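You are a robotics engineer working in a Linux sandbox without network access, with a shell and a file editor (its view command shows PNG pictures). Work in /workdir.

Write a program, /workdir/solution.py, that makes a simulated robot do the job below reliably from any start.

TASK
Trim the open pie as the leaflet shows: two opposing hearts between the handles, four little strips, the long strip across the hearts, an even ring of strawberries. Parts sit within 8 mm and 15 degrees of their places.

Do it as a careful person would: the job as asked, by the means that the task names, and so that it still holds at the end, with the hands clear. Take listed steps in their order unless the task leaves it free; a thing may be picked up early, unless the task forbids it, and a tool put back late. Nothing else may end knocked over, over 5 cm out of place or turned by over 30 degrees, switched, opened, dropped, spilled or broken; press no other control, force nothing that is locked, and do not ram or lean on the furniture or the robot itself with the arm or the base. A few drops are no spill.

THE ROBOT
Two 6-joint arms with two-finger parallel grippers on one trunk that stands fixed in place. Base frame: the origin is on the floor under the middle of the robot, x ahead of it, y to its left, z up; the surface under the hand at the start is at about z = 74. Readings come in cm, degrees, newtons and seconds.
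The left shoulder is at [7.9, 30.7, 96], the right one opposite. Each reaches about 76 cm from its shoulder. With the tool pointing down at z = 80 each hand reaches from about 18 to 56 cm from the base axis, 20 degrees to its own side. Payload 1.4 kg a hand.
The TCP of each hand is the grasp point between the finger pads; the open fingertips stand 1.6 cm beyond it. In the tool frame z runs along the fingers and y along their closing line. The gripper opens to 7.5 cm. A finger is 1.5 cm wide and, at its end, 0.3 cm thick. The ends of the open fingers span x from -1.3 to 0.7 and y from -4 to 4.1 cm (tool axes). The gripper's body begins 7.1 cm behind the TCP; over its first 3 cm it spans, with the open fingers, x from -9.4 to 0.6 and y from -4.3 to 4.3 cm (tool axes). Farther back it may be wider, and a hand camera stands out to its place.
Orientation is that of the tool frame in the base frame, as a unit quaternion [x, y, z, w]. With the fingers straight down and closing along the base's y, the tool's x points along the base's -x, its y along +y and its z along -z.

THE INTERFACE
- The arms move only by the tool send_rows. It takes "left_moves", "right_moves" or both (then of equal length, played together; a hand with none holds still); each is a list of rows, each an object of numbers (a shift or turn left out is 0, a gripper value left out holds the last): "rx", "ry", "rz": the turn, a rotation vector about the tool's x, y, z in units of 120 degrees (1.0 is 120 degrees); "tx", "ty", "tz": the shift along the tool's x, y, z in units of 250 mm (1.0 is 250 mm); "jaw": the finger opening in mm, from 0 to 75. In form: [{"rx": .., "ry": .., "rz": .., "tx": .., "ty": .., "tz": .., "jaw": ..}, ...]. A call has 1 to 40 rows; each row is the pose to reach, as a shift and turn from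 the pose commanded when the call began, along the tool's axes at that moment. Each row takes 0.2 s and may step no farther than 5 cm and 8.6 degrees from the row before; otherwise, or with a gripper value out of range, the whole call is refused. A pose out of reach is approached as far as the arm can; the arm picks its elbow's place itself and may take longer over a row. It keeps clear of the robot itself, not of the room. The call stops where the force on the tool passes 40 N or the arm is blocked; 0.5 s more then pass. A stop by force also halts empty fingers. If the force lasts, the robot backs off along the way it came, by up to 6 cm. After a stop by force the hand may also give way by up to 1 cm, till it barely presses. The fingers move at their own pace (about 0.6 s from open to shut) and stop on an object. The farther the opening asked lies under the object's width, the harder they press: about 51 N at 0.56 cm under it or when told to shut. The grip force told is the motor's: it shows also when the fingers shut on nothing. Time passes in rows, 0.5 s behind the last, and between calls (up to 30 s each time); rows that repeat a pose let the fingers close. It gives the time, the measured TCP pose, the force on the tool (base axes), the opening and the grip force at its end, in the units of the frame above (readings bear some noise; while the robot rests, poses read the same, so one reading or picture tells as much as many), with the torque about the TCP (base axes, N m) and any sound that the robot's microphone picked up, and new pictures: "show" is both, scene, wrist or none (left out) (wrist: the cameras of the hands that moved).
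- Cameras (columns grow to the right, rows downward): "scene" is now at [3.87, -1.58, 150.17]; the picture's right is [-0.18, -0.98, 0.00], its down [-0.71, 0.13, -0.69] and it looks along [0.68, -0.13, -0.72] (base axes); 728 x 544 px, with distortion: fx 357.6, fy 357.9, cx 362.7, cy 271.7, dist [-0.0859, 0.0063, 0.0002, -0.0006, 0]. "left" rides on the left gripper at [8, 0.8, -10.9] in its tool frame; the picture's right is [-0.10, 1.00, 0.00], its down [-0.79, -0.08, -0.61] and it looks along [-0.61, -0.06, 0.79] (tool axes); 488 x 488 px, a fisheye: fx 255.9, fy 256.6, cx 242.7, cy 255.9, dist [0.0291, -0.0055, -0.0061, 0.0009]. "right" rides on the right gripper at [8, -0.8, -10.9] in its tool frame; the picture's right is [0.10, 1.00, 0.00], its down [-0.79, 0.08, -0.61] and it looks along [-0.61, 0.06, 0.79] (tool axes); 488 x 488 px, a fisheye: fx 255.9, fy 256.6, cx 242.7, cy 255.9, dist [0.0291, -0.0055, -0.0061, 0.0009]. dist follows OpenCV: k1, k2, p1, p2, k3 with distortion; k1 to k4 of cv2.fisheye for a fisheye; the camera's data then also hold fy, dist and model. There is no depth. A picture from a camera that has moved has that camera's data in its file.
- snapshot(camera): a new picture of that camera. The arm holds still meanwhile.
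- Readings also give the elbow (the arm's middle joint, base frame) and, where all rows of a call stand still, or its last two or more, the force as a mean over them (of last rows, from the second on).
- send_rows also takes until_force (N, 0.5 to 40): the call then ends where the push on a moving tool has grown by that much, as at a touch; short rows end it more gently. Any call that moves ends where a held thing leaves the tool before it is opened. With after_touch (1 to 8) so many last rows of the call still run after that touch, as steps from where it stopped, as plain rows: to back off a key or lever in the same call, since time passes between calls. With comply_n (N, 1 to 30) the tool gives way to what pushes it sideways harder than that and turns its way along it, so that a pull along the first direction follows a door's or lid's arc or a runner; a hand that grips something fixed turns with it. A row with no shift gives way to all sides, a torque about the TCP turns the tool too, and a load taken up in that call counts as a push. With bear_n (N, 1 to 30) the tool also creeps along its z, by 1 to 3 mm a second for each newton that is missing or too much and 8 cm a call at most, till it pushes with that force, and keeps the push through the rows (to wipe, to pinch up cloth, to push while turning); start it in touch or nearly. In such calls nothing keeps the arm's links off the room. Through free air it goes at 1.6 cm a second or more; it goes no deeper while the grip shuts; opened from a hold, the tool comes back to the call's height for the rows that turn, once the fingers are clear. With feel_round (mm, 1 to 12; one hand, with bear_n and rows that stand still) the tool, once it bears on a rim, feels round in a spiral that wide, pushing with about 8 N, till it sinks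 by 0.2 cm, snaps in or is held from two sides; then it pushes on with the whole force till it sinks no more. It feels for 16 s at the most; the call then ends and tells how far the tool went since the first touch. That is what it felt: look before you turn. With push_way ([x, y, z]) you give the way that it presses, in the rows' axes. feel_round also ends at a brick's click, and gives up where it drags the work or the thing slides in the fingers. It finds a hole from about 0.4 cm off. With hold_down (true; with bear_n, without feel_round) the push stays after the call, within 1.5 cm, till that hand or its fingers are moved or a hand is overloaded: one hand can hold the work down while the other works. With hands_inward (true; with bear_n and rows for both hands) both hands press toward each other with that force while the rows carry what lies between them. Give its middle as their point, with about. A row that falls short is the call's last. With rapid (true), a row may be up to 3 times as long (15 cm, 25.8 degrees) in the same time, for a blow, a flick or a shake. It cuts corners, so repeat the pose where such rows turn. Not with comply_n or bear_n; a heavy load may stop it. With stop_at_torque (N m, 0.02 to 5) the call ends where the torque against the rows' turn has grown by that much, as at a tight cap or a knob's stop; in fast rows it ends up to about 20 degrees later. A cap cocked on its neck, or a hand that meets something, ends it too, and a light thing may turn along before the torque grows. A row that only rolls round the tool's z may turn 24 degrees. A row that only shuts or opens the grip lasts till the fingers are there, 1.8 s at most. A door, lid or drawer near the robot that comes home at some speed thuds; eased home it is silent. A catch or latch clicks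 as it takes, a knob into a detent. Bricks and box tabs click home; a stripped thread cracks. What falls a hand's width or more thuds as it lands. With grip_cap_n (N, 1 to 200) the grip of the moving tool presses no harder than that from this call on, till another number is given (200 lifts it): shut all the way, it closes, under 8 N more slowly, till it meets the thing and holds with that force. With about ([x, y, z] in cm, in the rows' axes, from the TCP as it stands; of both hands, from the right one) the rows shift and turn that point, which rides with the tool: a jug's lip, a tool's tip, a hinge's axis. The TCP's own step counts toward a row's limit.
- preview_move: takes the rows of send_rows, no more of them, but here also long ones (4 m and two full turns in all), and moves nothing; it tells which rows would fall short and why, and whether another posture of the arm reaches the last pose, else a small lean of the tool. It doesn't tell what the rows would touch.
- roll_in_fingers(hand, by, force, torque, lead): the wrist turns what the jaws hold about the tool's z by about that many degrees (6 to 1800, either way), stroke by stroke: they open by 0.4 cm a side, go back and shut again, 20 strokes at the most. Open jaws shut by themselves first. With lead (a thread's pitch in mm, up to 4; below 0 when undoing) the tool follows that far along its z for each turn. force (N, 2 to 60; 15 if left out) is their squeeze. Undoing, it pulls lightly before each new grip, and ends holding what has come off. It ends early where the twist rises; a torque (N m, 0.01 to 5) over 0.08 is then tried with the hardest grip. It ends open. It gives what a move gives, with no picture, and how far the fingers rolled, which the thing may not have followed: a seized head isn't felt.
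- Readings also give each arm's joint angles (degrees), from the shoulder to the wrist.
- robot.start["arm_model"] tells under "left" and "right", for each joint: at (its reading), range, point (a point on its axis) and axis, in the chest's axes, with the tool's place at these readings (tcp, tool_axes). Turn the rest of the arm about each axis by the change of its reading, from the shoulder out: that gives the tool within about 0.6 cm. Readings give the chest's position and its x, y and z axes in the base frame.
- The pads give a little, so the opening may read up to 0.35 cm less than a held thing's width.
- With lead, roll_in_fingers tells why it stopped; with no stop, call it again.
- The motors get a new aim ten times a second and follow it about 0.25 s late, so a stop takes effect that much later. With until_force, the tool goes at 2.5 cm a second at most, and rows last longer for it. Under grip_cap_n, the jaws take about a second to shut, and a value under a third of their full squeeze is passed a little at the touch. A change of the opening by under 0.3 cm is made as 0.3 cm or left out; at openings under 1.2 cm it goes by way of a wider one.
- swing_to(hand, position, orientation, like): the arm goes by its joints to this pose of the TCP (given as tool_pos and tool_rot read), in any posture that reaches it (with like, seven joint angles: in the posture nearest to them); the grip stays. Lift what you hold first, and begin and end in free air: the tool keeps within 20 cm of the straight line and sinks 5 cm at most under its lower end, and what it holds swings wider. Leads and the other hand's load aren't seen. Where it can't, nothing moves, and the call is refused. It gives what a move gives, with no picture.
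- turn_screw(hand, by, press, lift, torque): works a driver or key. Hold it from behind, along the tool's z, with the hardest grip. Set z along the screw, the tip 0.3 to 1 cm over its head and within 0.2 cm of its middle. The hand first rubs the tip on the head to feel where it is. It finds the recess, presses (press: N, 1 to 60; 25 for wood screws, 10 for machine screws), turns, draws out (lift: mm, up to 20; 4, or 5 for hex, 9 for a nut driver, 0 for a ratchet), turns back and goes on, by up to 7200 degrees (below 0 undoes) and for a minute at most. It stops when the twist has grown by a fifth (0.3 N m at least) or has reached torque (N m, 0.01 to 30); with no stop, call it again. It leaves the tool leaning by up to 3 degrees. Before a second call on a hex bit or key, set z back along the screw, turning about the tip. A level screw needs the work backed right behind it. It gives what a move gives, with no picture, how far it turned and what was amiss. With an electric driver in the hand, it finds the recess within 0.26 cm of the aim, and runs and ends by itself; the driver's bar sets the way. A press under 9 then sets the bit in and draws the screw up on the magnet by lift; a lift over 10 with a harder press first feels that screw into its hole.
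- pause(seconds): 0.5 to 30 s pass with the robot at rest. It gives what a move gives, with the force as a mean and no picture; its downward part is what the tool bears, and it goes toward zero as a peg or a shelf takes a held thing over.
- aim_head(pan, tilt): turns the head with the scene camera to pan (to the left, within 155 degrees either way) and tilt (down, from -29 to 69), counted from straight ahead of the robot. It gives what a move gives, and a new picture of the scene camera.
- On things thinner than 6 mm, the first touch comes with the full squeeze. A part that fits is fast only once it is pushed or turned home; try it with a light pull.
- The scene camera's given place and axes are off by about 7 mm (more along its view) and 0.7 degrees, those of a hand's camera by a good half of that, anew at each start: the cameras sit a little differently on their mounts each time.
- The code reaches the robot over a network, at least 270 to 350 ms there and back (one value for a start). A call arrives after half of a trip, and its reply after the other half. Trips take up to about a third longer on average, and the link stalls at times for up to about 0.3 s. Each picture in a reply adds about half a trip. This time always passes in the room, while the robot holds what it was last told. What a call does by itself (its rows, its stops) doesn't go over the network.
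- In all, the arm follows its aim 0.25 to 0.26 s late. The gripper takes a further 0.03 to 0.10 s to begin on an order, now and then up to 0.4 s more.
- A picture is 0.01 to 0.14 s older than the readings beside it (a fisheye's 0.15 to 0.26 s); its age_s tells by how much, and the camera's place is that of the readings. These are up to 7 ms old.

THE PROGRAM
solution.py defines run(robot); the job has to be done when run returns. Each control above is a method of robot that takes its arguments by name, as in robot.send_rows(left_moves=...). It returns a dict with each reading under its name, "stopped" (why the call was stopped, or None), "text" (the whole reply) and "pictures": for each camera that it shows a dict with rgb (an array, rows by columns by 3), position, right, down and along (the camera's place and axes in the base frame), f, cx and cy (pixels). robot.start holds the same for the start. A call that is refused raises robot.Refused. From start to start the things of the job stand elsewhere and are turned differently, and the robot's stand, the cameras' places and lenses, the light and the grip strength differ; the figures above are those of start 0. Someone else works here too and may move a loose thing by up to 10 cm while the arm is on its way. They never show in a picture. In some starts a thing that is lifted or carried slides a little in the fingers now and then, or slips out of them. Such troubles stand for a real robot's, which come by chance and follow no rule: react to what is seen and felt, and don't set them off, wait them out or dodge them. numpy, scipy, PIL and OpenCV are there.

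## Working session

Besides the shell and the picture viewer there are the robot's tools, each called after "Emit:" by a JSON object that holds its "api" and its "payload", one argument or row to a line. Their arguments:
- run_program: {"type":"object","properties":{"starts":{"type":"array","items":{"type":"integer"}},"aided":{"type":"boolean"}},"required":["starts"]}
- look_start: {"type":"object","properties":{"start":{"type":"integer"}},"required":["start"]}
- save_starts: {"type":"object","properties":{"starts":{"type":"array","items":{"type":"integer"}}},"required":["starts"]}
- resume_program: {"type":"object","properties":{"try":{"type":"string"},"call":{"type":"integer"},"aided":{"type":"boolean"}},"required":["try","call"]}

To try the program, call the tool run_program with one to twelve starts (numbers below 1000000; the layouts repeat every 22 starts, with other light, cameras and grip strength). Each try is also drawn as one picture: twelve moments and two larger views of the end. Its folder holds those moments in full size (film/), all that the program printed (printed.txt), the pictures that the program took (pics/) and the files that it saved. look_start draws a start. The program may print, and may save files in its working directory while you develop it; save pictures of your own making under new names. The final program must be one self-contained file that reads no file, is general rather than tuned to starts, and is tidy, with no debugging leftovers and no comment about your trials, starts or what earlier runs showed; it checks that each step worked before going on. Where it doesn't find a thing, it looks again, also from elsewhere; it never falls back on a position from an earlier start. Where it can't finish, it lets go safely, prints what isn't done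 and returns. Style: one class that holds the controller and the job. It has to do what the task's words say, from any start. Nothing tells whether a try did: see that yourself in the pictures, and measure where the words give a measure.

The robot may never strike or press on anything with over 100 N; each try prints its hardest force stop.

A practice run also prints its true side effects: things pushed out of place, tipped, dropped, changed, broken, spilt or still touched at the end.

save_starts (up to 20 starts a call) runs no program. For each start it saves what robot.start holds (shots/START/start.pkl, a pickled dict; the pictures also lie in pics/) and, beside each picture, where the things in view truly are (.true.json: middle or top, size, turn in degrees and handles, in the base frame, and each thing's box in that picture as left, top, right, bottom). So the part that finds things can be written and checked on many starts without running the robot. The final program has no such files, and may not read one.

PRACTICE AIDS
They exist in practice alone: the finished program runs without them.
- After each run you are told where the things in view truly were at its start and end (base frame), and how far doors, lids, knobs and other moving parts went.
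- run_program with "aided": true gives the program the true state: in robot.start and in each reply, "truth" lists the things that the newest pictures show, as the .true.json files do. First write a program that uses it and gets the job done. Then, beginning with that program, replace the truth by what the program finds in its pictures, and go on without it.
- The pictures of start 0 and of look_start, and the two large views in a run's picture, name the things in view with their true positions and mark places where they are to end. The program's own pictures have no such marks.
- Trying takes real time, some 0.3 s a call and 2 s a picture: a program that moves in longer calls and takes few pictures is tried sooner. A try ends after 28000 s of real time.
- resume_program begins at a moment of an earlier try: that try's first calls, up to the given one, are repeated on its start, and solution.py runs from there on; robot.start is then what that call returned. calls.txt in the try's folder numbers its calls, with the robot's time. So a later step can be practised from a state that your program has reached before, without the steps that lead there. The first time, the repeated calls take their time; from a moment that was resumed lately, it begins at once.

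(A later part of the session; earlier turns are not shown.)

```bash
cd /workdir; cat src/p2_see.py
```

```text
class PieTrimmer:
    def __init__(self, robot):
        self.robot, self.reading = robot, robot.start
        self.state, self.spread = np.zeros(0), np.zeros((0, 0))
        self.head = self.allot(HEAD_SPREAD)
        self.arms = {hand: self.new_arm(hand) for hand in HANDS}
        self.pie = self.new_thing("pie")
        self.parts = [self.new_thing(kind) for kind, *_ in DESIGN]
        self.tint, self.looks = {}, 0
        self.ground = np.full(MAP_SHAPE, TABLE, np.float32)
        self.table, self.clutter = np.ones(MAP_SHAPE, bool), np.zeros(MAP_SHAPE, bool)
        self.reserved = np.zeros(MAP_SHAPE, bool)

    # ---- What is known: the filter's state ----

    def allot(self, spread):
        slots = np.arange(len(spread)) + len(self.state)
        self.state = np.r_[self.state, np.zeros(len(spread))]
        self.spread = np.pad(self.spread, (0, len(spread)))
        self.spread[slots, slots] = np.square(spread)
        return slots

    def new_arm(self, hand):
        q = self.joints(hand)
        mount = inverse(shift(arm_base(hand)) @ forward(q)) @ self.told_pose(self.reading["pictures"][hand])
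        arm = Record(slots=self.allot(ARM_SPREAD), mount=mount, last_look=q, lean=0.0, command=q, in_step=False,
                     lag=FRICTION_LAG.copy(), sag=np.zeros(6), parked=False, held=None)
        self.state[arm.slots[SLACK]] = BACKLASH
        return arm

    def new_thing(self, kind):
        return Record(kind=kind, slots=self.allot(np.zeros(6)), origin=None, hand=None, seen=-1, lost=True,
                      place=None, setbacks=0)

    def joints(self, hand):
        angles, side = self.reading[hand + "_joint angles"], SIDE[hand]
        return np.array([-side * angles[0], angles[1], angles[3] - ELBOW_KINK, angles[4] + ELBOW_KINK,
                         -side * (angles[5] - 90), -side * angles[6]])

    def jaw(self, hand):
        return self.reading[hand + "_gripper_width"]

    def arm_errors(self, hand, state):
        """Where the arm's base truly is, and by how much its joints truly differ from their readings."""
        arm = self.arms[hand]
        errors = state[..., arm.slots]
        offset = errors[..., OFFSET] + errors[..., LOCAL]
        offset[..., 0] -= errors[..., SLACK] * arm.lean
        return shift(arm_base(hand)) @ rigid(errors[..., STAND]), offset

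    def tool_pose(self, hand, q=None, state=None):
        base, offset = self.arm_errors(hand, self.state if state is None else state)
        return base @ forward((self.joints(hand) if q is None else q) + offset)

    def joints_for(self, hand, pose):
        base, offset = self.arm_errors(hand, self.state)
        return backward(inverse(base) @ pose) - offset

    @staticmethod
    def told_pose(picture):
        pose = shift(picture["position"])
        left, _, right = np.linalg.svd(np.transpose([picture[axis] for axis in ("right", "down", "along")]))
        pose[:3, :3] = left @ right
        return pose

    def camera_pose(self, view, state=None):
        state = self.state if state is None else state
        if view.camera == "scene":
            return self.told_pose(view.lens) @ rigid(state[..., self.head])
        arm = self.arms[view.camera]
        return self.tool_pose(view.camera, state=state) @ arm.mount @ rigid(state[..., arm.slots[MOUNT]])

    def local_pose(self, thing, state=None):
        """A thing's pose in the room, or in the hand that holds it."""
        if thing.kind == "fingers":
            return thing.origin
        error = rigid((self.state if state is None else state)[..., thing.slots])
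        pose = error @ thing.origin
        pose[..., :3, 3] = error[..., :3, 3] + thing.origin[:3, 3]
        return pose

    def pose(self, thing, state=None):
        pose = self.local_pose(thing, state)
        return self.tool_pose(thing.hand, state=state) @ pose if thing.hand else pose

    def position(self, thing):
        return self.pose(thing)[:3, 3]

    def suppose(self, thing, pose, spread, hand=None):
        """Forget where the thing was, and take it to be about here."""
        thing.origin, thing.hand = pose, hand
        self.state[thing.slots] = self.spread[thing.slots] = self.spread[:, thing.slots] = 0
        self.spread[thing.slots, thing.slots] = np.square(spread)

    def suppose_resting(self, thing, spot, yaw, lying=False, spread=(1.5, 30.0)):
        floor, doubt = self.floor_under(thing, spot)
        pose = resting_pose(thing.kind, spot, floor, yaw, LYING_TILT * lying)
        rock = 0.02 if thing is self.pie else 0.3 + 10 * doubt
        spin = 0.0 if thing.kind == "berry" and not lying else spread[1]
        self.suppose(thing, pose, [spread[0], spread[0], doubt, rock, rock, spin])

    def floor_under(self, thing, spot):
        """The height of what a thing at this spot rests on, and how sure that is."""
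        if thing is self.pie:
            return TABLE, 0.02
        if self.on_pie(spot):
            under = [other for other in self.resting() if other is not thing and other.kind == "heart"
                     and thing.kind == "long strip" and length(self.position(other)[:2] - spot[:2]) < 5]
            return FILLING + PASTRY_THICKNESS * bool(under), 0.08
        around = self.ground[cells(spot[:2] + circle(1.5, 8))]
        if np.ptp(around) == 0:
            return float(around[0]), 0.04
        return (TABLE + BOARD) / 2, 0.4

    def on_pie(self, spot):
        return self.pie.origin is not None and length(spot[:2] - self.position(self.pie)[:2]) < 12.0

    def resting(self):
        return [part for part in self.parts if part.origin is not None and not part.hand]

    def is_lying(self, thing):
        return self.pose(thing)[Z, Z] < 0.8

    def yaw(self, thing, pose=None):
        pose = self.pose(thing) if pose is None else pose
        return bearing(pose[:3, Z] if thing.kind == "berry" and pose[Z, Z] < 0.8 else pose[:3, X])

    # ---- Seeing ----

    def make_view(self, camera, picture):
        """Turn a picture into colour fields, and mark what the hand itself hides."""
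        view = Record(camera=camera, lens=picture)
        image = cv2.GaussianBlur(np.asarray(picture["rgb"], np.float32), (0, 0), 0.8)
        view.hidden = np.ones(image.shape[:2], np.uint8)
        view.hidden[4:-4, 4:-4] = 0
        if camera != "scene":
            rows, columns = np.indices(view.hidden.shape)
            view.hidden[np.hypot(columns - picture["cx"], rows - picture["cy"]) > 1.08 * picture["f"]] = 1
        if camera not in self.tint:
            pixels = self.pixels(view, np.c_[(*combinations(np.arange(28, 76), np.arange(-70, 40)),
                                              np.full(48 * 110, TABLE))])
            colours = sample(image, pixels)[:, 0]
            grey = colours[(colours.min(1) > 50) & (np.ptp(colours, axis=1) < 0.22 * colours.max(1))]
            self.tint[camera] = np.median(grey / grey.mean(1, keepdims=True), 0) if len(grey) else np.ones(3)
        view.image = image / self.tint[camera].astype(np.float32)
        red, green, blue = np.moveaxis(view.image, -1, 0)
        redness = (red - green) / (red + green + 8)
        cream = np.clip(((green - blue) / (green + blue + 30) - 0.2 * np.maximum(redness, 0)) / 0.085, 0, 1)
        view.fields = {"red": np.clip(redness / 0.45, 0, 1), "cream": cream,
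                       "pale": np.clip((0.38 - redness) / 0.3, 0, 1), "filling": np.clip((redness - 0.12) / 0.4, 0, 1),
                       "blue": np.clip((blue - red) / (blue + red + 20) / 0.065, 0, 1),
                       "dark": -np.log(red + 12) / 0.7, "bright": np.log(red + 12) / 0.3}
        return view

    def pixels(self, view, points):
        return project(view.lens, apply(inverse(self.camera_pose(view)), points))

    def hide_hand(self, view):
        jaw, tool = self.jaw(view.camera), self.tool_pose(view.camera)
        for solid in (*fingers(FINGER_END, jaw), *fingers(FINGER_ROOT, jaw), PALM, MOTOR):
            fill_hull(view.hidden, self.pixels(view, apply(tool, solid)), 1, rim=3)

    def silhouettes(self, view, things, rim):
        mask = np.zeros_like(view.hidden)
        into_camera = inverse(self.camera_pose(view))
        for thing in things:
            points = apply(into_camera @ self.pose(thing), SHAPES[thing.kind])
            if unit(points.mean(0))[Z] > 0.1:
                fill_hull(mask, project(view.lens, points), 1, rim)
        return mask

    def edges_of(self, view, thing, eye):
        """The outlines of a thing that can be followed: points, normals, colour fields and model error."""
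        if thing.kind == "pie":
            return [(*filling_outline(eye), ["filling"], 0.08), (*handles_outline(eye), ["blue"], 0.06)]
        if thing.kind == "fingers":
            pairs = [outline(finger, eye, 70) for finger in fingers(FINGER_END, self.jaw(view.camera))]
            return [(points[points[:, Z] > -0.5], normals[points[:, Z] > -0.5], ["dark"], 0.03)
                    for points, normals in pairs]
        points, normals = outline(self.arms[thing.hand].held.shape if thing.hand else SHAPES[thing.kind], eye, 40)
        real = (thing.kind != "heart") | (abs(points[:, X]) > 0.9) | (points[:, Y] < 0)
        return [(points[real], normals[real], ["red", "bright"] if thing.kind == "berry" else ["pale", "cream"], 0.035)]

    def fit(self, view, thing):
        """Pull a thing's outline onto the edges in a view. Gives the filter's update and how well it fits."""
        camera_slots = self.head if view.camera == "scene" else self.arms[view.camera].slots
        slots = np.r_[camera_slots, thing.slots]
        prior = self.spread[np.ix_(slots, slots)]
        nudges = np.zeros((len(slots) + 1, len(self.state)))
        nudges[np.arange(len(slots)) + 1, slots] = 1e-3
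        others = [other for other in self.parts if other is not thing and not other.lost]
        covered = self.silhouettes(view, others, 2) | view.hidden
        behind_pie = covered | self.silhouettes(view, [self.pie] * (thing is not self.pie and not self.pie.lost), 2)
        change, reach, focal = np.zeros(len(slots)), None, view.lens["f"]
        result = Record(shown=0.0, misfit=1.0, surprise=0.0, gain=None)
        for rounds_left in range(12, 0, -1):
            states = self.state + nudges
            states[:, slots] += change
            poses = self.pose(thing, states)
            relative = inverse(self.camera_pose(view, states)) @ poses
            if unit(relative[0, :3, 3])[Z] < 0.2:
                return result
            found, total, shown = [], 0, 0
            for points, normals, fields, error in self.edges_of(view, thing, inverse(relative[0])[:3, 3]):
                if not len(points):
                    continue
                seen_at = apply(relative, points)
                normals = normals @ relative[0, :3, :3].T
                pixels = project(view.lens, seen_at[0])
                across = unit(project(view.lens, seen_at[0] + 0.01 * normals) - pixels)
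                scale = focal / length(seen_at[0])
                slope = 1e3 * np.einsum("nkj,kj->kn", seen_at[1:] - seen_at[0], normals) * scale[:, None]
                if reach is None:
                    reach = np.clip(2 + 2.5 * np.sqrt(np.sum(slope @ prior * slope, 1).mean()), 4, 70)
                offset, good = find_edges([view.fields[name] for name in fields], pixels, across, reach)
                low = apply(poses[0], points)[:, Z] < FILLING - 0.5
                free = [np.where(low, sample(behind_pie, at, 1)[:, 0], sample(covered, at, 1)[:, 0]) == 0
                        for at in (pixels, pixels + offset[:, None] * across)]
                total, shown = total + len(points), shown + free[0].sum()
                miss = np.sum(rays(view.lens, pixels + offset[:, None] * across) * normals, 1) * focal
                found.append(np.c_[miss, np.hypot(0.3, error * scale), slope][good & free[0] & free[1]])
            found = np.vstack(found)
            result.shown = shown / total
            if len(found) < 8:
                return Record(shown=result.shown, misfit=1.0, surprise=0.0, gain=None)
            miss, noise, slope = found[:, 0], found[:, 1], found[:, 2:]
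            weight = 1 / (1 + (miss / np.maximum(reach / 2, 2 * noise)) ** 2) ** 2 / noise ** 2
            weight *= min(1.0, (30 if thing is self.pie else 12) / shown)
            weights = np.diag(weight) - np.outer(weight, weight) / (weight.sum() + 4.0)
            information = slope.T @ weights @ slope
            solver = np.linalg.inv(np.eye(len(slots)) + information @ prior)
            gain = solver @ slope.T @ weights @ (miss + slope @ change)
            step, change = slope @ (prior @ gain - change), prior @ gain
            if reach <= 3 and (abs(step).max() < 0.3 or rounds_left == 1):
                break
            reach = max(3.0, min(0.65 * reach, 3.0 * 1.6 ** (rounds_left - 3)))
        miss = miss - step
        miss -= np.clip(np.median(miss), -1, 1)
        result.misfit = (np.minimum((miss / (3 * noise)) ** 2, 1).sum() + shown - len(miss)) / shown
        result.surprise, result.slots = gain @ prior @ gain, slots
        result.gain, result.shrink = gain, solver @ information
        return result

    def accept(self, thing, fit):
        link = self.spread[:, fit.slots]
        self.state += link @ fit.gain
        self.spread -= link @ fit.shrink @ link.T
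        self.spread = (self.spread + self.spread.T) / 2
        thing.seen, thing.lost = self.looks, False

    def try_guess(self, view, thing, guess):
        self.suppose_resting(thing, *guess, spread=(2.0, 12.0) if thing is self.pie else (0.6, 25.0))
        return self.fit(view, thing)

    def best_guess(self, view, thing, spot):
        """The resting pose (spot, yaw, lying) near a spot in which a thing fits a view best, and its misfit."""
        if thing.kind == "berry":
            guesses = [(spot, 0.0, False)] + [(spot, yaw, True) for yaw in range(0, 360, 45)]
        else:
            count = {"heart": 10, "little strip": 5, "long strip": 12, "pie": 12}[thing.kind]
            guesses = [(spot, yaw, False) for yaw in np.arange(count) * SYMMETRY[thing.kind] / count]
        before, scores = (self.state.copy(), self.spread.copy(), thing.origin), []
        for guess in guesses:
            fit = self.try_guess(view, thing, guess)
            scores.append(fit.misfit + 0.04 * guess[2] + (fit.shown < 0.45))
        self.state, self.spread, thing.origin = before
        return Record(guess=guesses[np.argmin(scores)], misfit=min(scores))

    def adopt(self, view, thing, guess):
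        before = None if thing.origin is None else self.pose(thing)
        fit = self.try_guess(view, thing, guess)
        if fit.gain is not None:
            self.accept(thing, fit)
        if thing is self.pie and before is not None:
            self.take_along(before)

    def take_along(self, before):
        """The pie has moved from this pose, and with it all that lies on it."""
        after = min(alike("pie", self.pose(self.pie)), key=lambda pose: -pose[:3, X] @ before[:3, X])
        self.pie.origin = self.pie.origin @ inverse(self.pose(self.pie)) @ after
        for part in self.resting():
            if length(self.position(part)[:2] - before[:2, 3]) < 12.0:
                self.suppose(part, after @ inverse(before) @ self.pose(part), [0.3, 0.3, 0.08, 1.0, 1.0, 2.0])

    def follow(self, view, thing):
        """Check a thing at the place where it is believed to be."""
        fit = self.fit(view, thing)
        good = fit.shown > 0.3 and fit.misfit < 0.45 and fit.surprise < 25
        near = length(self.position(thing) - self.camera_pose(view)[:3, 3]) < 36
        if near and fit.shown > 0.6 and (not good or thing.kind == "berry" and fit.misfit > 0.12):
            best = self.best_guess(view, thing, self.position(thing))
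            if best.misfit < (0.6 * fit.misfit if good else 0.3) and not self.is_taken(thing, best.guess[0]):
                return self.adopt(view, thing, best.guess)
        if good:
            self.accept(thing, fit)
        elif fit.shown > 0.6 and (near or view.camera == "scene") and (fit.misfit > 0.6 or fit.surprise > 25):
            thing.lost = True

    def follow_held(self, view, hand):
        """See how the thing sits in the fingers; it may have slid."""
        held = self.arms[hand].held
        for spread, misfit in ((SEATED, 0.25), (SLID, 0.3)):
            self.suppose(held.thing, held.seat, spread, hand)
            fit = self.fit(view, held.thing)
            if fit.misfit < misfit and fit.surprise < 12:
                self.accept(held.thing, fit)
                held.seat = self.local_pose(held.thing) if spread is SLID else held.seat
                return
        self.suppose(held.thing, held.seat, SEATED, hand)

    def is_taken(self, thing, spot):
        return any(other is not thing and other.kind == thing.kind and not other.lost
                   and length(self.position(other)[:2] - spot[:2]) < 1.5 for other in self.resting())

    def candidates(self, view, kind):
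        """Spots where a patch of the kind's colour and size shows that no known thing accounts for."""
        known = [thing for thing in self.parts if not thing.lost]
        known += [self.pie] * (kind == "berry" and not self.pie.lost)
        mask = view.fields["red" if kind in ("berry", "pie") else "cream"] > 0.55
        mask = (mask & (view.hidden == 0) & (self.silhouettes(view, known * (kind != "pie"), 2) == 0))
        mask = cv2.morphologyEx(mask.astype(np.uint8), cv2.MORPH_OPEN, disc(1))
        mask = cv2.morphologyEx(mask, cv2.MORPH_CLOSE, disc(1))
        count, labels, stats, middles = cv2.connectedComponentsWithStats(mask)
        least, most = {"heart": (7, 26), "little strip": (2, 9), "long strip": (6, 22),
                       "berry": (2.5, 24), "pie": (100, 480)}[kind]
        camera, spots = self.camera_pose(view), []
        for label in np.flatnonzero(stats[1:, cv2.CC_STAT_AREA] > 15) + 1:
            pixels = middles[label][None]
            if kind == "berry":
                depth = ndimage.gaussian_filter(ndimage.distance_transform_edt(labels == label), 1.0)
                tops = (depth == ndimage.maximum_filter(depth, 5)) & (depth > 0.7 * depth.max())
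                pixels = np.argwhere(tops)[:4, ::-1]
            for ray in rays(view.lens, pixels) @ camera[:3, :3].T:
                if ray[Z] > -0.2:
                    continue
                upper, lower = (camera[:3, 3] + ray * (height - camera[Z, 3]) / ray[Z]
                                for height in (FILLING + 0.4, BOARD + (0.9 if kind == "berry" else 0.4)))
                spot = upper if kind == "pie" or self.on_pie(upper) else lower
                area = stats[label, cv2.CC_STAT_AREA] * (length(spot - camera[:3, 3]) / view.lens["f"]) ** 2
                within_reach = min(length((spot - arm_base(hand))[:2]) for hand in HANDS) < 81
                if least < area < most and within_reach and self.table[cells(spot)] and not self.clutter[cells(spot)]:
                    spots.append(spot)
        return spots

    def discover(self, view, kind):
        """Give the lost things of a kind the unexplained patches that fit best."""
        lost = [thing for thing in (self.pie, *self.parts) if thing.kind == kind and thing.lost and not thing.hand]
        finds = [self.best_guess(view, lost[0], spot) for spot in (self.candidates(view, kind) if lost else [])]
        for find in sorted(finds, key=lambda find: find.misfit):
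            spot = find.guess[0]
            lost.sort(key=lambda thing: 15 if thing.origin is None else length(self.position(thing) - spot))
            if lost and find.misfit < 0.35 and not self.is_taken(lost[0], spot):
                self.adopt(view, lost.pop(0), find.guess)

    def study(self, view):
        """Bring everything that is known up to date with a view."""
        self.looks += 1
        if view.camera != "scene":
            arm, q = self.arms[view.camera], self.joints(view.camera)
            kept, slots = 0.93 * np.exp(-length(q - arm.last_look) / 50), arm.slots[LOCAL]
            arm.last_look = q
            self.state[slots] *= kept
            self.spread[slots] *= kept
            self.spread[:, slots] *= kept
            self.spread[slots, slots] += (1 - kept ** 2) * LOCAL_SPREAD ** 2
            if not arm.held:
                tips = Record(kind="fingers", slots=np.zeros(0, int), origin=np.eye(4), hand=view.camera)
                fit = self.fit(view, tips)
                if fit.misfit < 0.4:
                    self.accept(tips, fit)
            self.hide_hand(view)
            if arm.held:
                self.follow_held(view, view.camera)
        if self.pie.origin is not None:
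            self.follow(view, self.pie)
        self.discover(view, "pie")
        middle = self.camera_pose(view)[:3, 3]
        for thing in sorted(self.resting(), key=lambda part: length(self.position(part) - middle)):
            self.follow(view, thing)
        for kind in ("long strip", "heart", "little strip", "berry"):
            self.discover(view, kind)

    def map_table(self, view):
        """Map the table's top, the two boards on it, and whatever else stands there."""
        rows, columns = np.indices(MAP_SHAPE).reshape(2, -1)
        points = np.c_[np.c_[rows, columns] * CELL + MAP_CORNER, np.full(len(rows), (TABLE + BOARD) / 2)]
        pixels = self.pixels(view, points).reshape(MAP_SHAPE + (2,))
        image = np.log(cv2.GaussianBlur(view.image, (0, 0), 1.2) + 10)
        rough = np.hypot(cv2.Sobel(image, -1, 1, 0), cv2.Sobel(image, -1, 0, 1)).max(2) / 8
        plain = (rough < 0.022) & (np.ptp(image, axis=2) < 0.17) & (view.hidden == 0)
        self.ground[:], accounted = TABLE, np.zeros(MAP_SHAPE, np.uint8)
        for field, is_red in ((plain, False), (view.fields["red"] > 0.6, True)):
            mask = cv2.morphologyEx(sample(field.astype(np.uint8), pixels), cv2.MORPH_OPEN, disc(2 if is_red else 6))
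            _, labels, stats, _ = cv2.connectedComponentsWithStats(mask, connectivity=4)
            areas = stats[1:, cv2.CC_STAT_AREA] * CELL ** 2
            for label in np.argsort(-areas)[:np.sum(areas > 200)] + 1:
                patch = np.argwhere(labels == label)[:, ::-1].astype(np.int32)
                middle, sides, angle = cv2.minAreaRect(patch)
                if not is_red and label == np.argmax(areas) + 1:
                    table = np.zeros(MAP_SHAPE, np.uint8)
                    fill_hull(table, patch, 1)
                    self.table, accounted = table > 0, accounted | (labels == label)
                elif max(sides) * CELL < 30 and self.table[int(middle[1]), int(middle[0])]:
                    fill_hull(accounted, patch, 1, rim=int(6 / CELL) if is_red else int(2 / CELL))
                    if cv2.contourArea(cv2.convexHull(patch)) > 0.87 * np.prod(sides):
                        rim = 0.0 if is_red else 1.4 / CELL
                        fill_hull(self.ground, cv2.boxPoints((middle, np.add(sides, rim), angle)), BOARD)
        unknown = (self.table & (accounted == 0)).astype(np.uint8)
        self.clutter = cv2.morphologyEx(unknown, cv2.MORPH_OPEN, disc(5.5 / CELL)) > 0
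```

```bash
cd /workdir; cat src/p3_move.py src/p4_plan.py
```

```text
    # ---- Moving ----

    def call(self, control, **arguments):
        """Use one of the robot's controls, and keep its readings."""
        before = {hand: self.joints(hand)[0] for hand in HANDS}
        self.reading = getattr(self.robot, control)(**arguments)
        for hand, arm in self.arms.items():
            arm.lean = np.clip(arm.lean + (self.joints(hand)[0] - before[hand]) / BACKLASH, -1, 1)

    def swing(self, hand, q):
        """Go by the robot's own means. After that it is known which pose the next rows count from."""
        pose = shift(arm_base(hand)) @ forward(q)
        self.call("swing_to", hand=hand, position=pose[:3, 3].tolist(),
                  orientation=Rotation.from_matrix(pose[:3, :3]).as_quat().tolist())
        self.arms[hand].command, self.arms[hand].in_step = q, not self.reading["stopped"]

    def with_lead(self, hand, path, push):
        """What to ask of the joints so that they follow a path in spite of their friction and of a push
        that the tool is to exert. Also gives the way in which each joint moves last, if it clearly does."""
        arm, steps = self.arms[hand], np.diff(path, axis=0)
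        ways = np.sign(steps) * (abs(steps) > 0.002) * (np.ptp(path, axis=0) > 0.08)
        ways[0] = ways[1]
        levers = (forward(path[-1] + np.eye(6))[:, :3, 3] - forward(path[-1])[:3, 3]) * np.degrees(0.01)
        middle = arm.sag + levers @ push / STIFFNESS
        lead, last, asked = arm.command - path[0], np.zeros(6), []
        for q, way in zip(path[1:], ways):
            last = np.where(way == 0, last, way)
            wanted = np.where(last == 0, np.clip(lead, middle - arm.lag, middle + arm.lag), middle + last * arm.lag)
            lead = lead + np.clip(wanted - lead, -0.75, 0.75)
            asked.append(q + lead)
        return np.array(asked), last * (last * (path[-1] - path[len(path) // 2]) > 0.1)

    def send(self, paths, jaw=None, look=False, pace=1.0, pushes=None):
        """Lead the arms along paths of joint readings, easing in and out."""
        paths = {hand: np.vstack([self.joints(hand), path]) for hand, path in paths.items()}
        steps = np.array([unrigid(inverse(forward(path[:-1])) @ forward(path[1:])) for path in paths.values()])
        effort = np.maximum(length(steps[..., :3]) / 2.8, length(steps[..., 3:]) / 5.8).max(0) / pace
        run = np.r_[0, np.cumsum(effort + 1e-6)]
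        legs = int(run[-1] / 20) + 1
        count = int(run[-1] / legs) + 3
        speed = np.r_[0, 0, np.minimum(np.minimum(np.arange(count), np.arange(count)[::-1]) + 1, 3), 0]
        for leg in range(legs):
            pictured = look and leg == legs - 1
            at = (leg + np.cumsum(np.r_[speed, [0] * pictured]) / speed.sum()) * run[-1] / legs
            moves, asked, ways = {}, {}, {}
            for hand, path in paths.items():
                part = np.transpose([np.interp(at, run, joint) for joint in path.T])
                asked[hand], ways[hand] = self.with_lead(hand, part, pushes[hand] if pushes else np.zeros(3))
                rows = unrigid(inverse(forward(self.arms[hand].command)) @ forward(asked[hand])) / ROW_UNITS
                grip = {} if jaw is None else {"jaw": 10.0 * jaw}
                moves[hand + "_moves"] = [dict(zip(ROW_KEYS, row.tolist()), **grip) for row in rows]
            self.call("send_rows", **moves, show="wrist" if pictured else "none")
            for hand in paths:
                self.note_arrival(hand, asked[hand][-1], ways[hand] * (pushes is None))
            if self.reading["stopped"]:
                raise Trouble(self.reading["stopped"])
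        for hand in paths if look else ():
            self.study(self.make_view(hand, self.reading["pictures"][hand]))

    def note_arrival(self, hand, asked, way):
        """Keep track of the commanded pose, and learn how far the joints trail it."""
        arm, q = self.arms[hand], self.joints(hand)
        arm.command, arm.parked = asked, False
        if self.reading["stopped"]:
            arm.command, arm.in_step = q, False
        elif q[2] > 20:
            error = np.clip(asked - q - arm.sag - way * arm.lag, -0.4, 0.4) * (way != 0)
            arm.sag += 0.2 * error
            arm.lag = np.clip(arm.lag + 0.1 * error * way, 0.5 * FRICTION_LAG, 2.5 * FRICTION_LAG)

    def set_jaw(self, hand, opening, cap=200.0, rows=2):
        moves = {hand + "_moves": [{"jaw": 10.0 * min(opening, 7.5)}] * rows}
        self.call("send_rows", **moves, grip_cap_n=cap, show="none")
        self.note_arrival(hand, self.arms[hand].command, np.zeros(6))

    def grip_force(self, hand):
        return self.reading[hand + "_grip_force"]

    def pinch(self, hand, width, gap):
        """Take hold of a soft thing without denting it, then fix the opening so that the grip can't tighten.

        The fingers shut in steps of 0.3 cm, so the opening that they start from decides how hard they end.
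        """
        for less in (0.0, 0.14, 0.07):
            if less:
                self.set_jaw(hand, width + gap + 0.3 - less)
            self.set_jaw(hand, 0.0, cap=3.2 if width > 3 else 2.0)
            if self.grip_force(hand) > 5.5:
                self.call("pause", seconds=0.5)
            if self.jaw(hand) < 0.5 * width:
                break
            if self.grip_force(hand) > 1.9:
                self.set_jaw(hand, self.jaw(hand), rows=1)
                return True
        return False

    def pinch_thin(self, hand, width):
        """The force cap would crush a thin thing, so the fingers make one short step from just beside it."""
        for less in (0.0, 0.1, 0.2):
            if less:
                self.set_jaw(hand, width + NARROW_GAP + 0.2)
            self.set_jaw(hand, width + 0.31 - less)
            self.set_jaw(hand, self.jaw(hand) - 0.41, rows=1)
            self.call("pause", seconds=0.7)
            if self.grip_force(hand) > 1.1:
                return True
        return False

    def line(self, hand, pose):
        """The joints' path for a straight move to a pose."""
        start, parts = self.tool_pose(hand), np.linspace(0, 1, 9)[1:, None]
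        path = self.joints_for(hand, start @ rigid(parts * unrigid(inverse(start) @ pose)))
        swivel = path[-1, 0] - self.joints(hand)[0]
        path[:, 0] += parts[:, 0] * BACKLASH * (np.sign(swivel) - self.arms[hand].lean) * (abs(swivel) > 0.08)
        return np.clip(path, JOINT_LOW - 2, JOINT_HIGH + 2)

    def reach(self, hand, pose, **options):
        self.send({hand: self.line(hand, pose)}, pace=0.5, **options)

    def settle(self, hand, pose):
        """Go straight to a pose, and make up for what the joints fall short by."""
        for within in (0.18, 0.2, 0.25, 0.3):
            self.reach(hand, pose)
            if length(self.tool_pose(hand)[:3, 3] - pose[:3, 3]) < within:
                break

    def come_down(self, hand, target, above):
        """Stop just above a pose until the hand's camera confirms the aim, then go down to it."""
        for _ in range(3):
            self.reach(hand, raised(target(), above), look=True)
            if length(self.tool_pose(hand)[:2, 3] - target()[:2, 3]) < 0.4:
                break
        self.settle(hand, target())

    def rise(self, hand, **options):
        self.reach(hand, raised(self.tool_pose(hand), HOVER), **options)

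    def travel(self, hand, q, **options):
        """Go to other joint readings, in an arc that is high enough to clear what lies between."""
        arm = self.arms[hand]
        if not arm.in_step:
            self.swing(hand, self.joints(hand))
        points = np.vstack(hand_points(max(self.jaw(hand), options.get("jaw", 0.0))))
        if arm.held:
            points = np.vstack([points, apply(arm.held.seat, SHAPES[arm.held.thing.kind])])
        heights, parts = self.heights()[-1], np.linspace(0, 1, 25)[1:, None]
        straight = self.joints(hand) + parts * (q - self.joints(hand))
        arc = np.minimum(1.5 * np.sin(np.pi * parts), 1) * [0, -1, 0, 0, 0, 0]

        def risk(lift):
            room = clearance(apply(self.tool_pose(hand, straight + lift * arc), points), heights)
            return np.sum(np.maximum(2.0 - room, 0) ** 2) + 0.3 * lift

        self.send({hand: straight + min((0, 2, 4, 7, 10, 14, 19, 25), key=risk) * arc}, **options)

    def park(self, hands=HANDS):
        for hand in hands:
            arm, q = self.arms[hand], PARKED * [SIDE[hand], 1, 1, 1, 1, 1]
            if self.looks == 0:
                self.swing(hand, q)
            elif not arm.parked:
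                self.travel(hand, q)
            arm.parked = True

    def make_way_for(self, hand):
        self.park(other for other in HANDS if other != hand)

    # ---- Looking about ----

    def survey(self, pan, tilt):
        self.park()
        self.call("aim_head", pan=pan, tilt=tilt)
        self.spread[self.head, self.head] += (0.15 * HEAD_SPREAD) ** 2
        view = self.make_view("scene", self.reading["pictures"]["scene"])
        self.study(view)
        return view

    def look_at(self, hand, spot, twist=0.0):
        """Take a close picture of a spot from a safe height."""
        aside, tilt, distance = combinations([0, -20, 20, -45, 45], np.arange(-20, 55, 7), [10, 13, 16, 20, 25, 32, 40])
        heading = bearing(spot - arm_base(hand)) + twist + aside
        tools = shift(spot) @ hand_turn(heading, tilt) @ shift(np.c_[0 * tilt - 1.5, 0 * tilt, -distance])
        costs = self.awkwardness(hand, tools) + distance / 8 + abs(aside) / 40
        costs[clearance(apply(tools, np.vstack(hand_points(4.0))), np.maximum(self.heights()[-1], CRUST)) < 4] = np.inf
        if np.isfinite(costs.min()):
            self.make_way_for(hand)
            self.travel(hand, self.joints_for(hand, tools[np.argmin(costs)]), jaw=5.0, look=True)

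    def nearer_hand(self, spot):
        return min(HANDS, key=lambda hand: length(spot - arm_base(hand)))

    def search(self, kind):
        """Look for lost things: where they were last, then from the head, then all over the table."""
        def missing():
            return [thing for thing in (self.pie, *self.parts) if thing.kind == kind and thing.lost]

        for spot in [self.position(thing) for thing in missing() if thing.origin is not None][:2]:
            self.look_at(self.nearer_hand(spot), spot)
        for aim in HEAD_AIMS:
            if missing():
                self.survey(*aim)
        for y, x in zip(*combinations(np.arange(-60.0, 45.0, 20.0), [42.0, 62.0])):
            spot = np.array([x, y, BOARD])
            if missing() and self.table[cells(spot)]:
                self.look_at(self.nearer_hand(spot), spot)

    def get_bearings(self):
        """Map the table, and let each hand's camera see the things from several sides to learn its errors."""
        self.park()
        self.call("aim_head", pan=HEAD_AIMS[0][0], tilt=HEAD_AIMS[0][1])
        view = self.make_view("scene", self.reading["pictures"]["scene"])
        self.map_table(view)
        self.study(view)
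        if self.pie.lost:
            self.search("pie")
        if self.pie.lost:
            raise Trouble("the pie was not found")
        for hand in HANDS:
            spots = [self.position(self.pie) + [0, 0, FILLING - TABLE]]
            others = [self.position(part) for part in self.resting() if self.nearer_hand(self.position(part)) == hand]
            for twist in (0.0, 45.0, -45.0, 0.0, 30.0):
                self.look_at(hand, spots[-1], twist)
                spots.append(max(others + spots[:1], key=lambda spot: length(spot - np.array(spots)).min()))
        self.map_table(self.survey(*HEAD_AIMS[0]))

    # ---- Planning ----

    def heights(self, without=(), only=None):
        """Maps of how high things stand, each grown by one of the MARGINS."""
        heights = np.where(self.clutter, np.float32(CLUTTER), self.ground) if only is None else 0 * self.ground
        if only is None and self.pie.origin is not None:
            pie = self.pose(self.pie)
            for shape, top in ((HANDLE_SHAPES[0], HANDLE), (HANDLE_SHAPES[1], HANDLE), (SHAPES["pie"], CRUST),
                               (revolved([(0.0, 11.4)], 48), CRUST - 0.4), (revolved([(0.0, 11.0)], 48), FILLING)):
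                draw(heights, apply(pie, shape), top)
        parts = [part for part in (self.resting() if only is None else only) if part not in without and not part.lost]
        for points in sorted((apply(self.pose(part), SHAPES[part.kind]) for part in parts), key=lambda p: p[:, Z].max()):
            draw(heights, points, points[:, Z].max())
        return [cv2.dilate(heights, disc(margin / CELL)) for margin in MARGINS]

    def awkwardness(self, hand, tools):
        """A cost for each tool pose, from the joints' nearness to their ends; infinite if out of reach."""
        q = self.joints_for(hand, tools)
        room = np.minimum(q - JOINT_LOW, JOINT_HIGH - q)
        room[..., 2] = np.minimum(room[..., 2], q[..., 2] + self.arm_errors(hand, self.state)[1][2] - STRAIGHTEST - 0.1)
        tilt = np.degrees(np.arccos(np.clip(-tools[..., Z, Z], -1, 1)))
        costs = 1.5 * np.sum(np.maximum(1 - room / JOINT_COMFORT, 0) ** 2, -1) + (tilt / 45) ** 2 + (q[..., 5] / 180) ** 2
        return np.where(room.min(-1) > 0, costs, np.inf)

    def pose_costs(self, hand, tools, jaw, maps):
        """How hard it is for the hand to come down to each of these poses; infinite where it can't."""
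        costs = self.awkwardness(hand, tools)
        able = np.isfinite(costs)
        if able.any():
            ends, body = (apply(tools[able], points) for points in hand_points(jaw))
            blocked = (clearance(ends, maps[0]) < -0.1) | (clearance(body, maps[2]) < 0.25)
            tight = (0.7 * (clearance(ends, maps[1]) < -0.1) + 0.2 * (clearance(ends, maps[2]) < -0.1)
                     + np.maximum(1.5 - clearance(body, maps[2]), 0))
            above = self.awkwardness(hand, raised(tools[able], HOVER))
            costs[able] = np.where(blocked, np.inf, np.maximum(costs[able], above) + tight)
        return costs

    def hold_costs(self, hand, holds, poses, maps):
        """The cost of each hold for each of a thing's poses."""
        return np.array([hold.cost + self.pose_costs(hand, poses @ hold.tool, hold.jaw, maps) for hold in holds])

    def free_spots(self, thing, lean):
        """Poses in which a thing could be put down for a while: by spot, by turn, and all those alike."""
        taken = self.heights(without=[thing])[0] > BOARD + 0.1
        edges = cv2.morphologyEx(self.ground, cv2.MORPH_GRADIENT, disc(1)) > 0
        room = CELL * ndimage.distance_transform_edt(self.table & ~taken & ~self.reserved)
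        level = CELL * ndimage.distance_transform_edt(~edges)
        size = length(SHAPES[thing.kind][:, :2]).max()
        spots = np.c_[tuple(combinations(np.arange(31.0, 62.0, 3.5), np.arange(-58.0, 45.0, 3.5)))]
        spots = spots[(room[cells(spots)] > size + 2.8) & (level[cells(spots)] > size + 1.0)]
        spots = spots[np.argsort(length(spots - self.position(thing)[:2]))][::len(spots) // 60 + 1]
        yaws = np.arange(0, 360 if lean else SYMMETRY[thing.kind], 15.0)
        poses = np.array([resting_pose(thing.kind, spot, self.ground[cells(spot)], yaws, lean) for spot in spots])
        poses = poses.reshape(-1, 4, 4)
        return poses[:, None] if lean else alike(thing.kind, poses)

    def plan(self, thing, goals, relay=False):
        """The best move that brings a thing to one of the goals or, with relay, to a spot on the way there."""
        lying = thing.kind == "berry" and self.is_lying(thing)
        holds, maps = holds_for(thing.kind, lying), self.heights(without=[thing])
        starts, ends = alike(thing.kind, self.pose(thing)), goals[None]
        take = {hand: self.hold_costs(hand, holds, starts, maps) for hand in HANDS}
        if relay:
            ends = self.free_spots(thing, LYING_TILT * lying)
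        put = {hand: np.full((len(holds),) + ends.shape[:2], np.inf) for hand in HANDS}
        onward = np.full(len(ends), np.inf if relay else 0.0)
        for hand in HANDS if ends.size and goals.size else ():
            finish = self.hold_costs(hand, holds, goals, maps).min(1) if relay else np.full(len(holds), np.inf)
            useful = np.flatnonzero(np.isfinite(np.minimum(take[hand].min(1), finish)))
            if len(useful):
                put[hand][useful] = self.hold_costs(hand, [holds[k] for k in useful], ends, maps)
            onward = np.minimum(onward, (put[hand].min(2) + finish[:, None]).min(0) + RELAY_COST)
        best, carry = None, 0.015 * length(ends[..., :3, 3] - self.position(thing))
        for hand in HANDS if ends.size else ():
            costs = take[hand].min(1)[:, None, None] + put[hand] + onward[:, None] + carry
            k, end, like = np.unravel_index(np.argmin(costs), costs.shape)
            if np.isfinite(costs[k, end, like]) and (best is None or costs[k, end, like] < best.cost):
                best = Record(thing=thing, hand=hand, hold=holds[k], start=starts[np.argmin(take[hand][k])],
                              goal=ends[end, like], cost=costs[k, end, like] + thing.setbacks)
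        return best

    def best_move(self, things, goals_of):
        """The easiest move that brings one of the things to its goals, or nearer to them."""
        moves = [self.plan(thing, goals_of(thing)) for thing in things]
        cheapest = min((move.cost for move in moves if move), default=np.inf)
        for thing in sorted(things, key=lambda thing: thing.setbacks) if cheapest > RELAY_COST + 2 else ():
            moves.append(self.plan(thing, goals_of(thing), relay=True))
            if moves[-1]:
                break
        return min(filter(None, moves), key=lambda move: move.cost, default=None)

    def move_aside(self, things):
        """The easiest move that takes one of the things to a free spot."""
        def spots(thing):
            return self.free_spots(thing, LYING_TILT * (thing.kind == "berry" and self.is_lying(thing))).reshape(-1, 4, 4)

        moves = (self.plan(thing, spots(thing)) for thing in sorted(things, key=lambda thing: thing.setbacks))
        return next(filter(None, moves), None)
```

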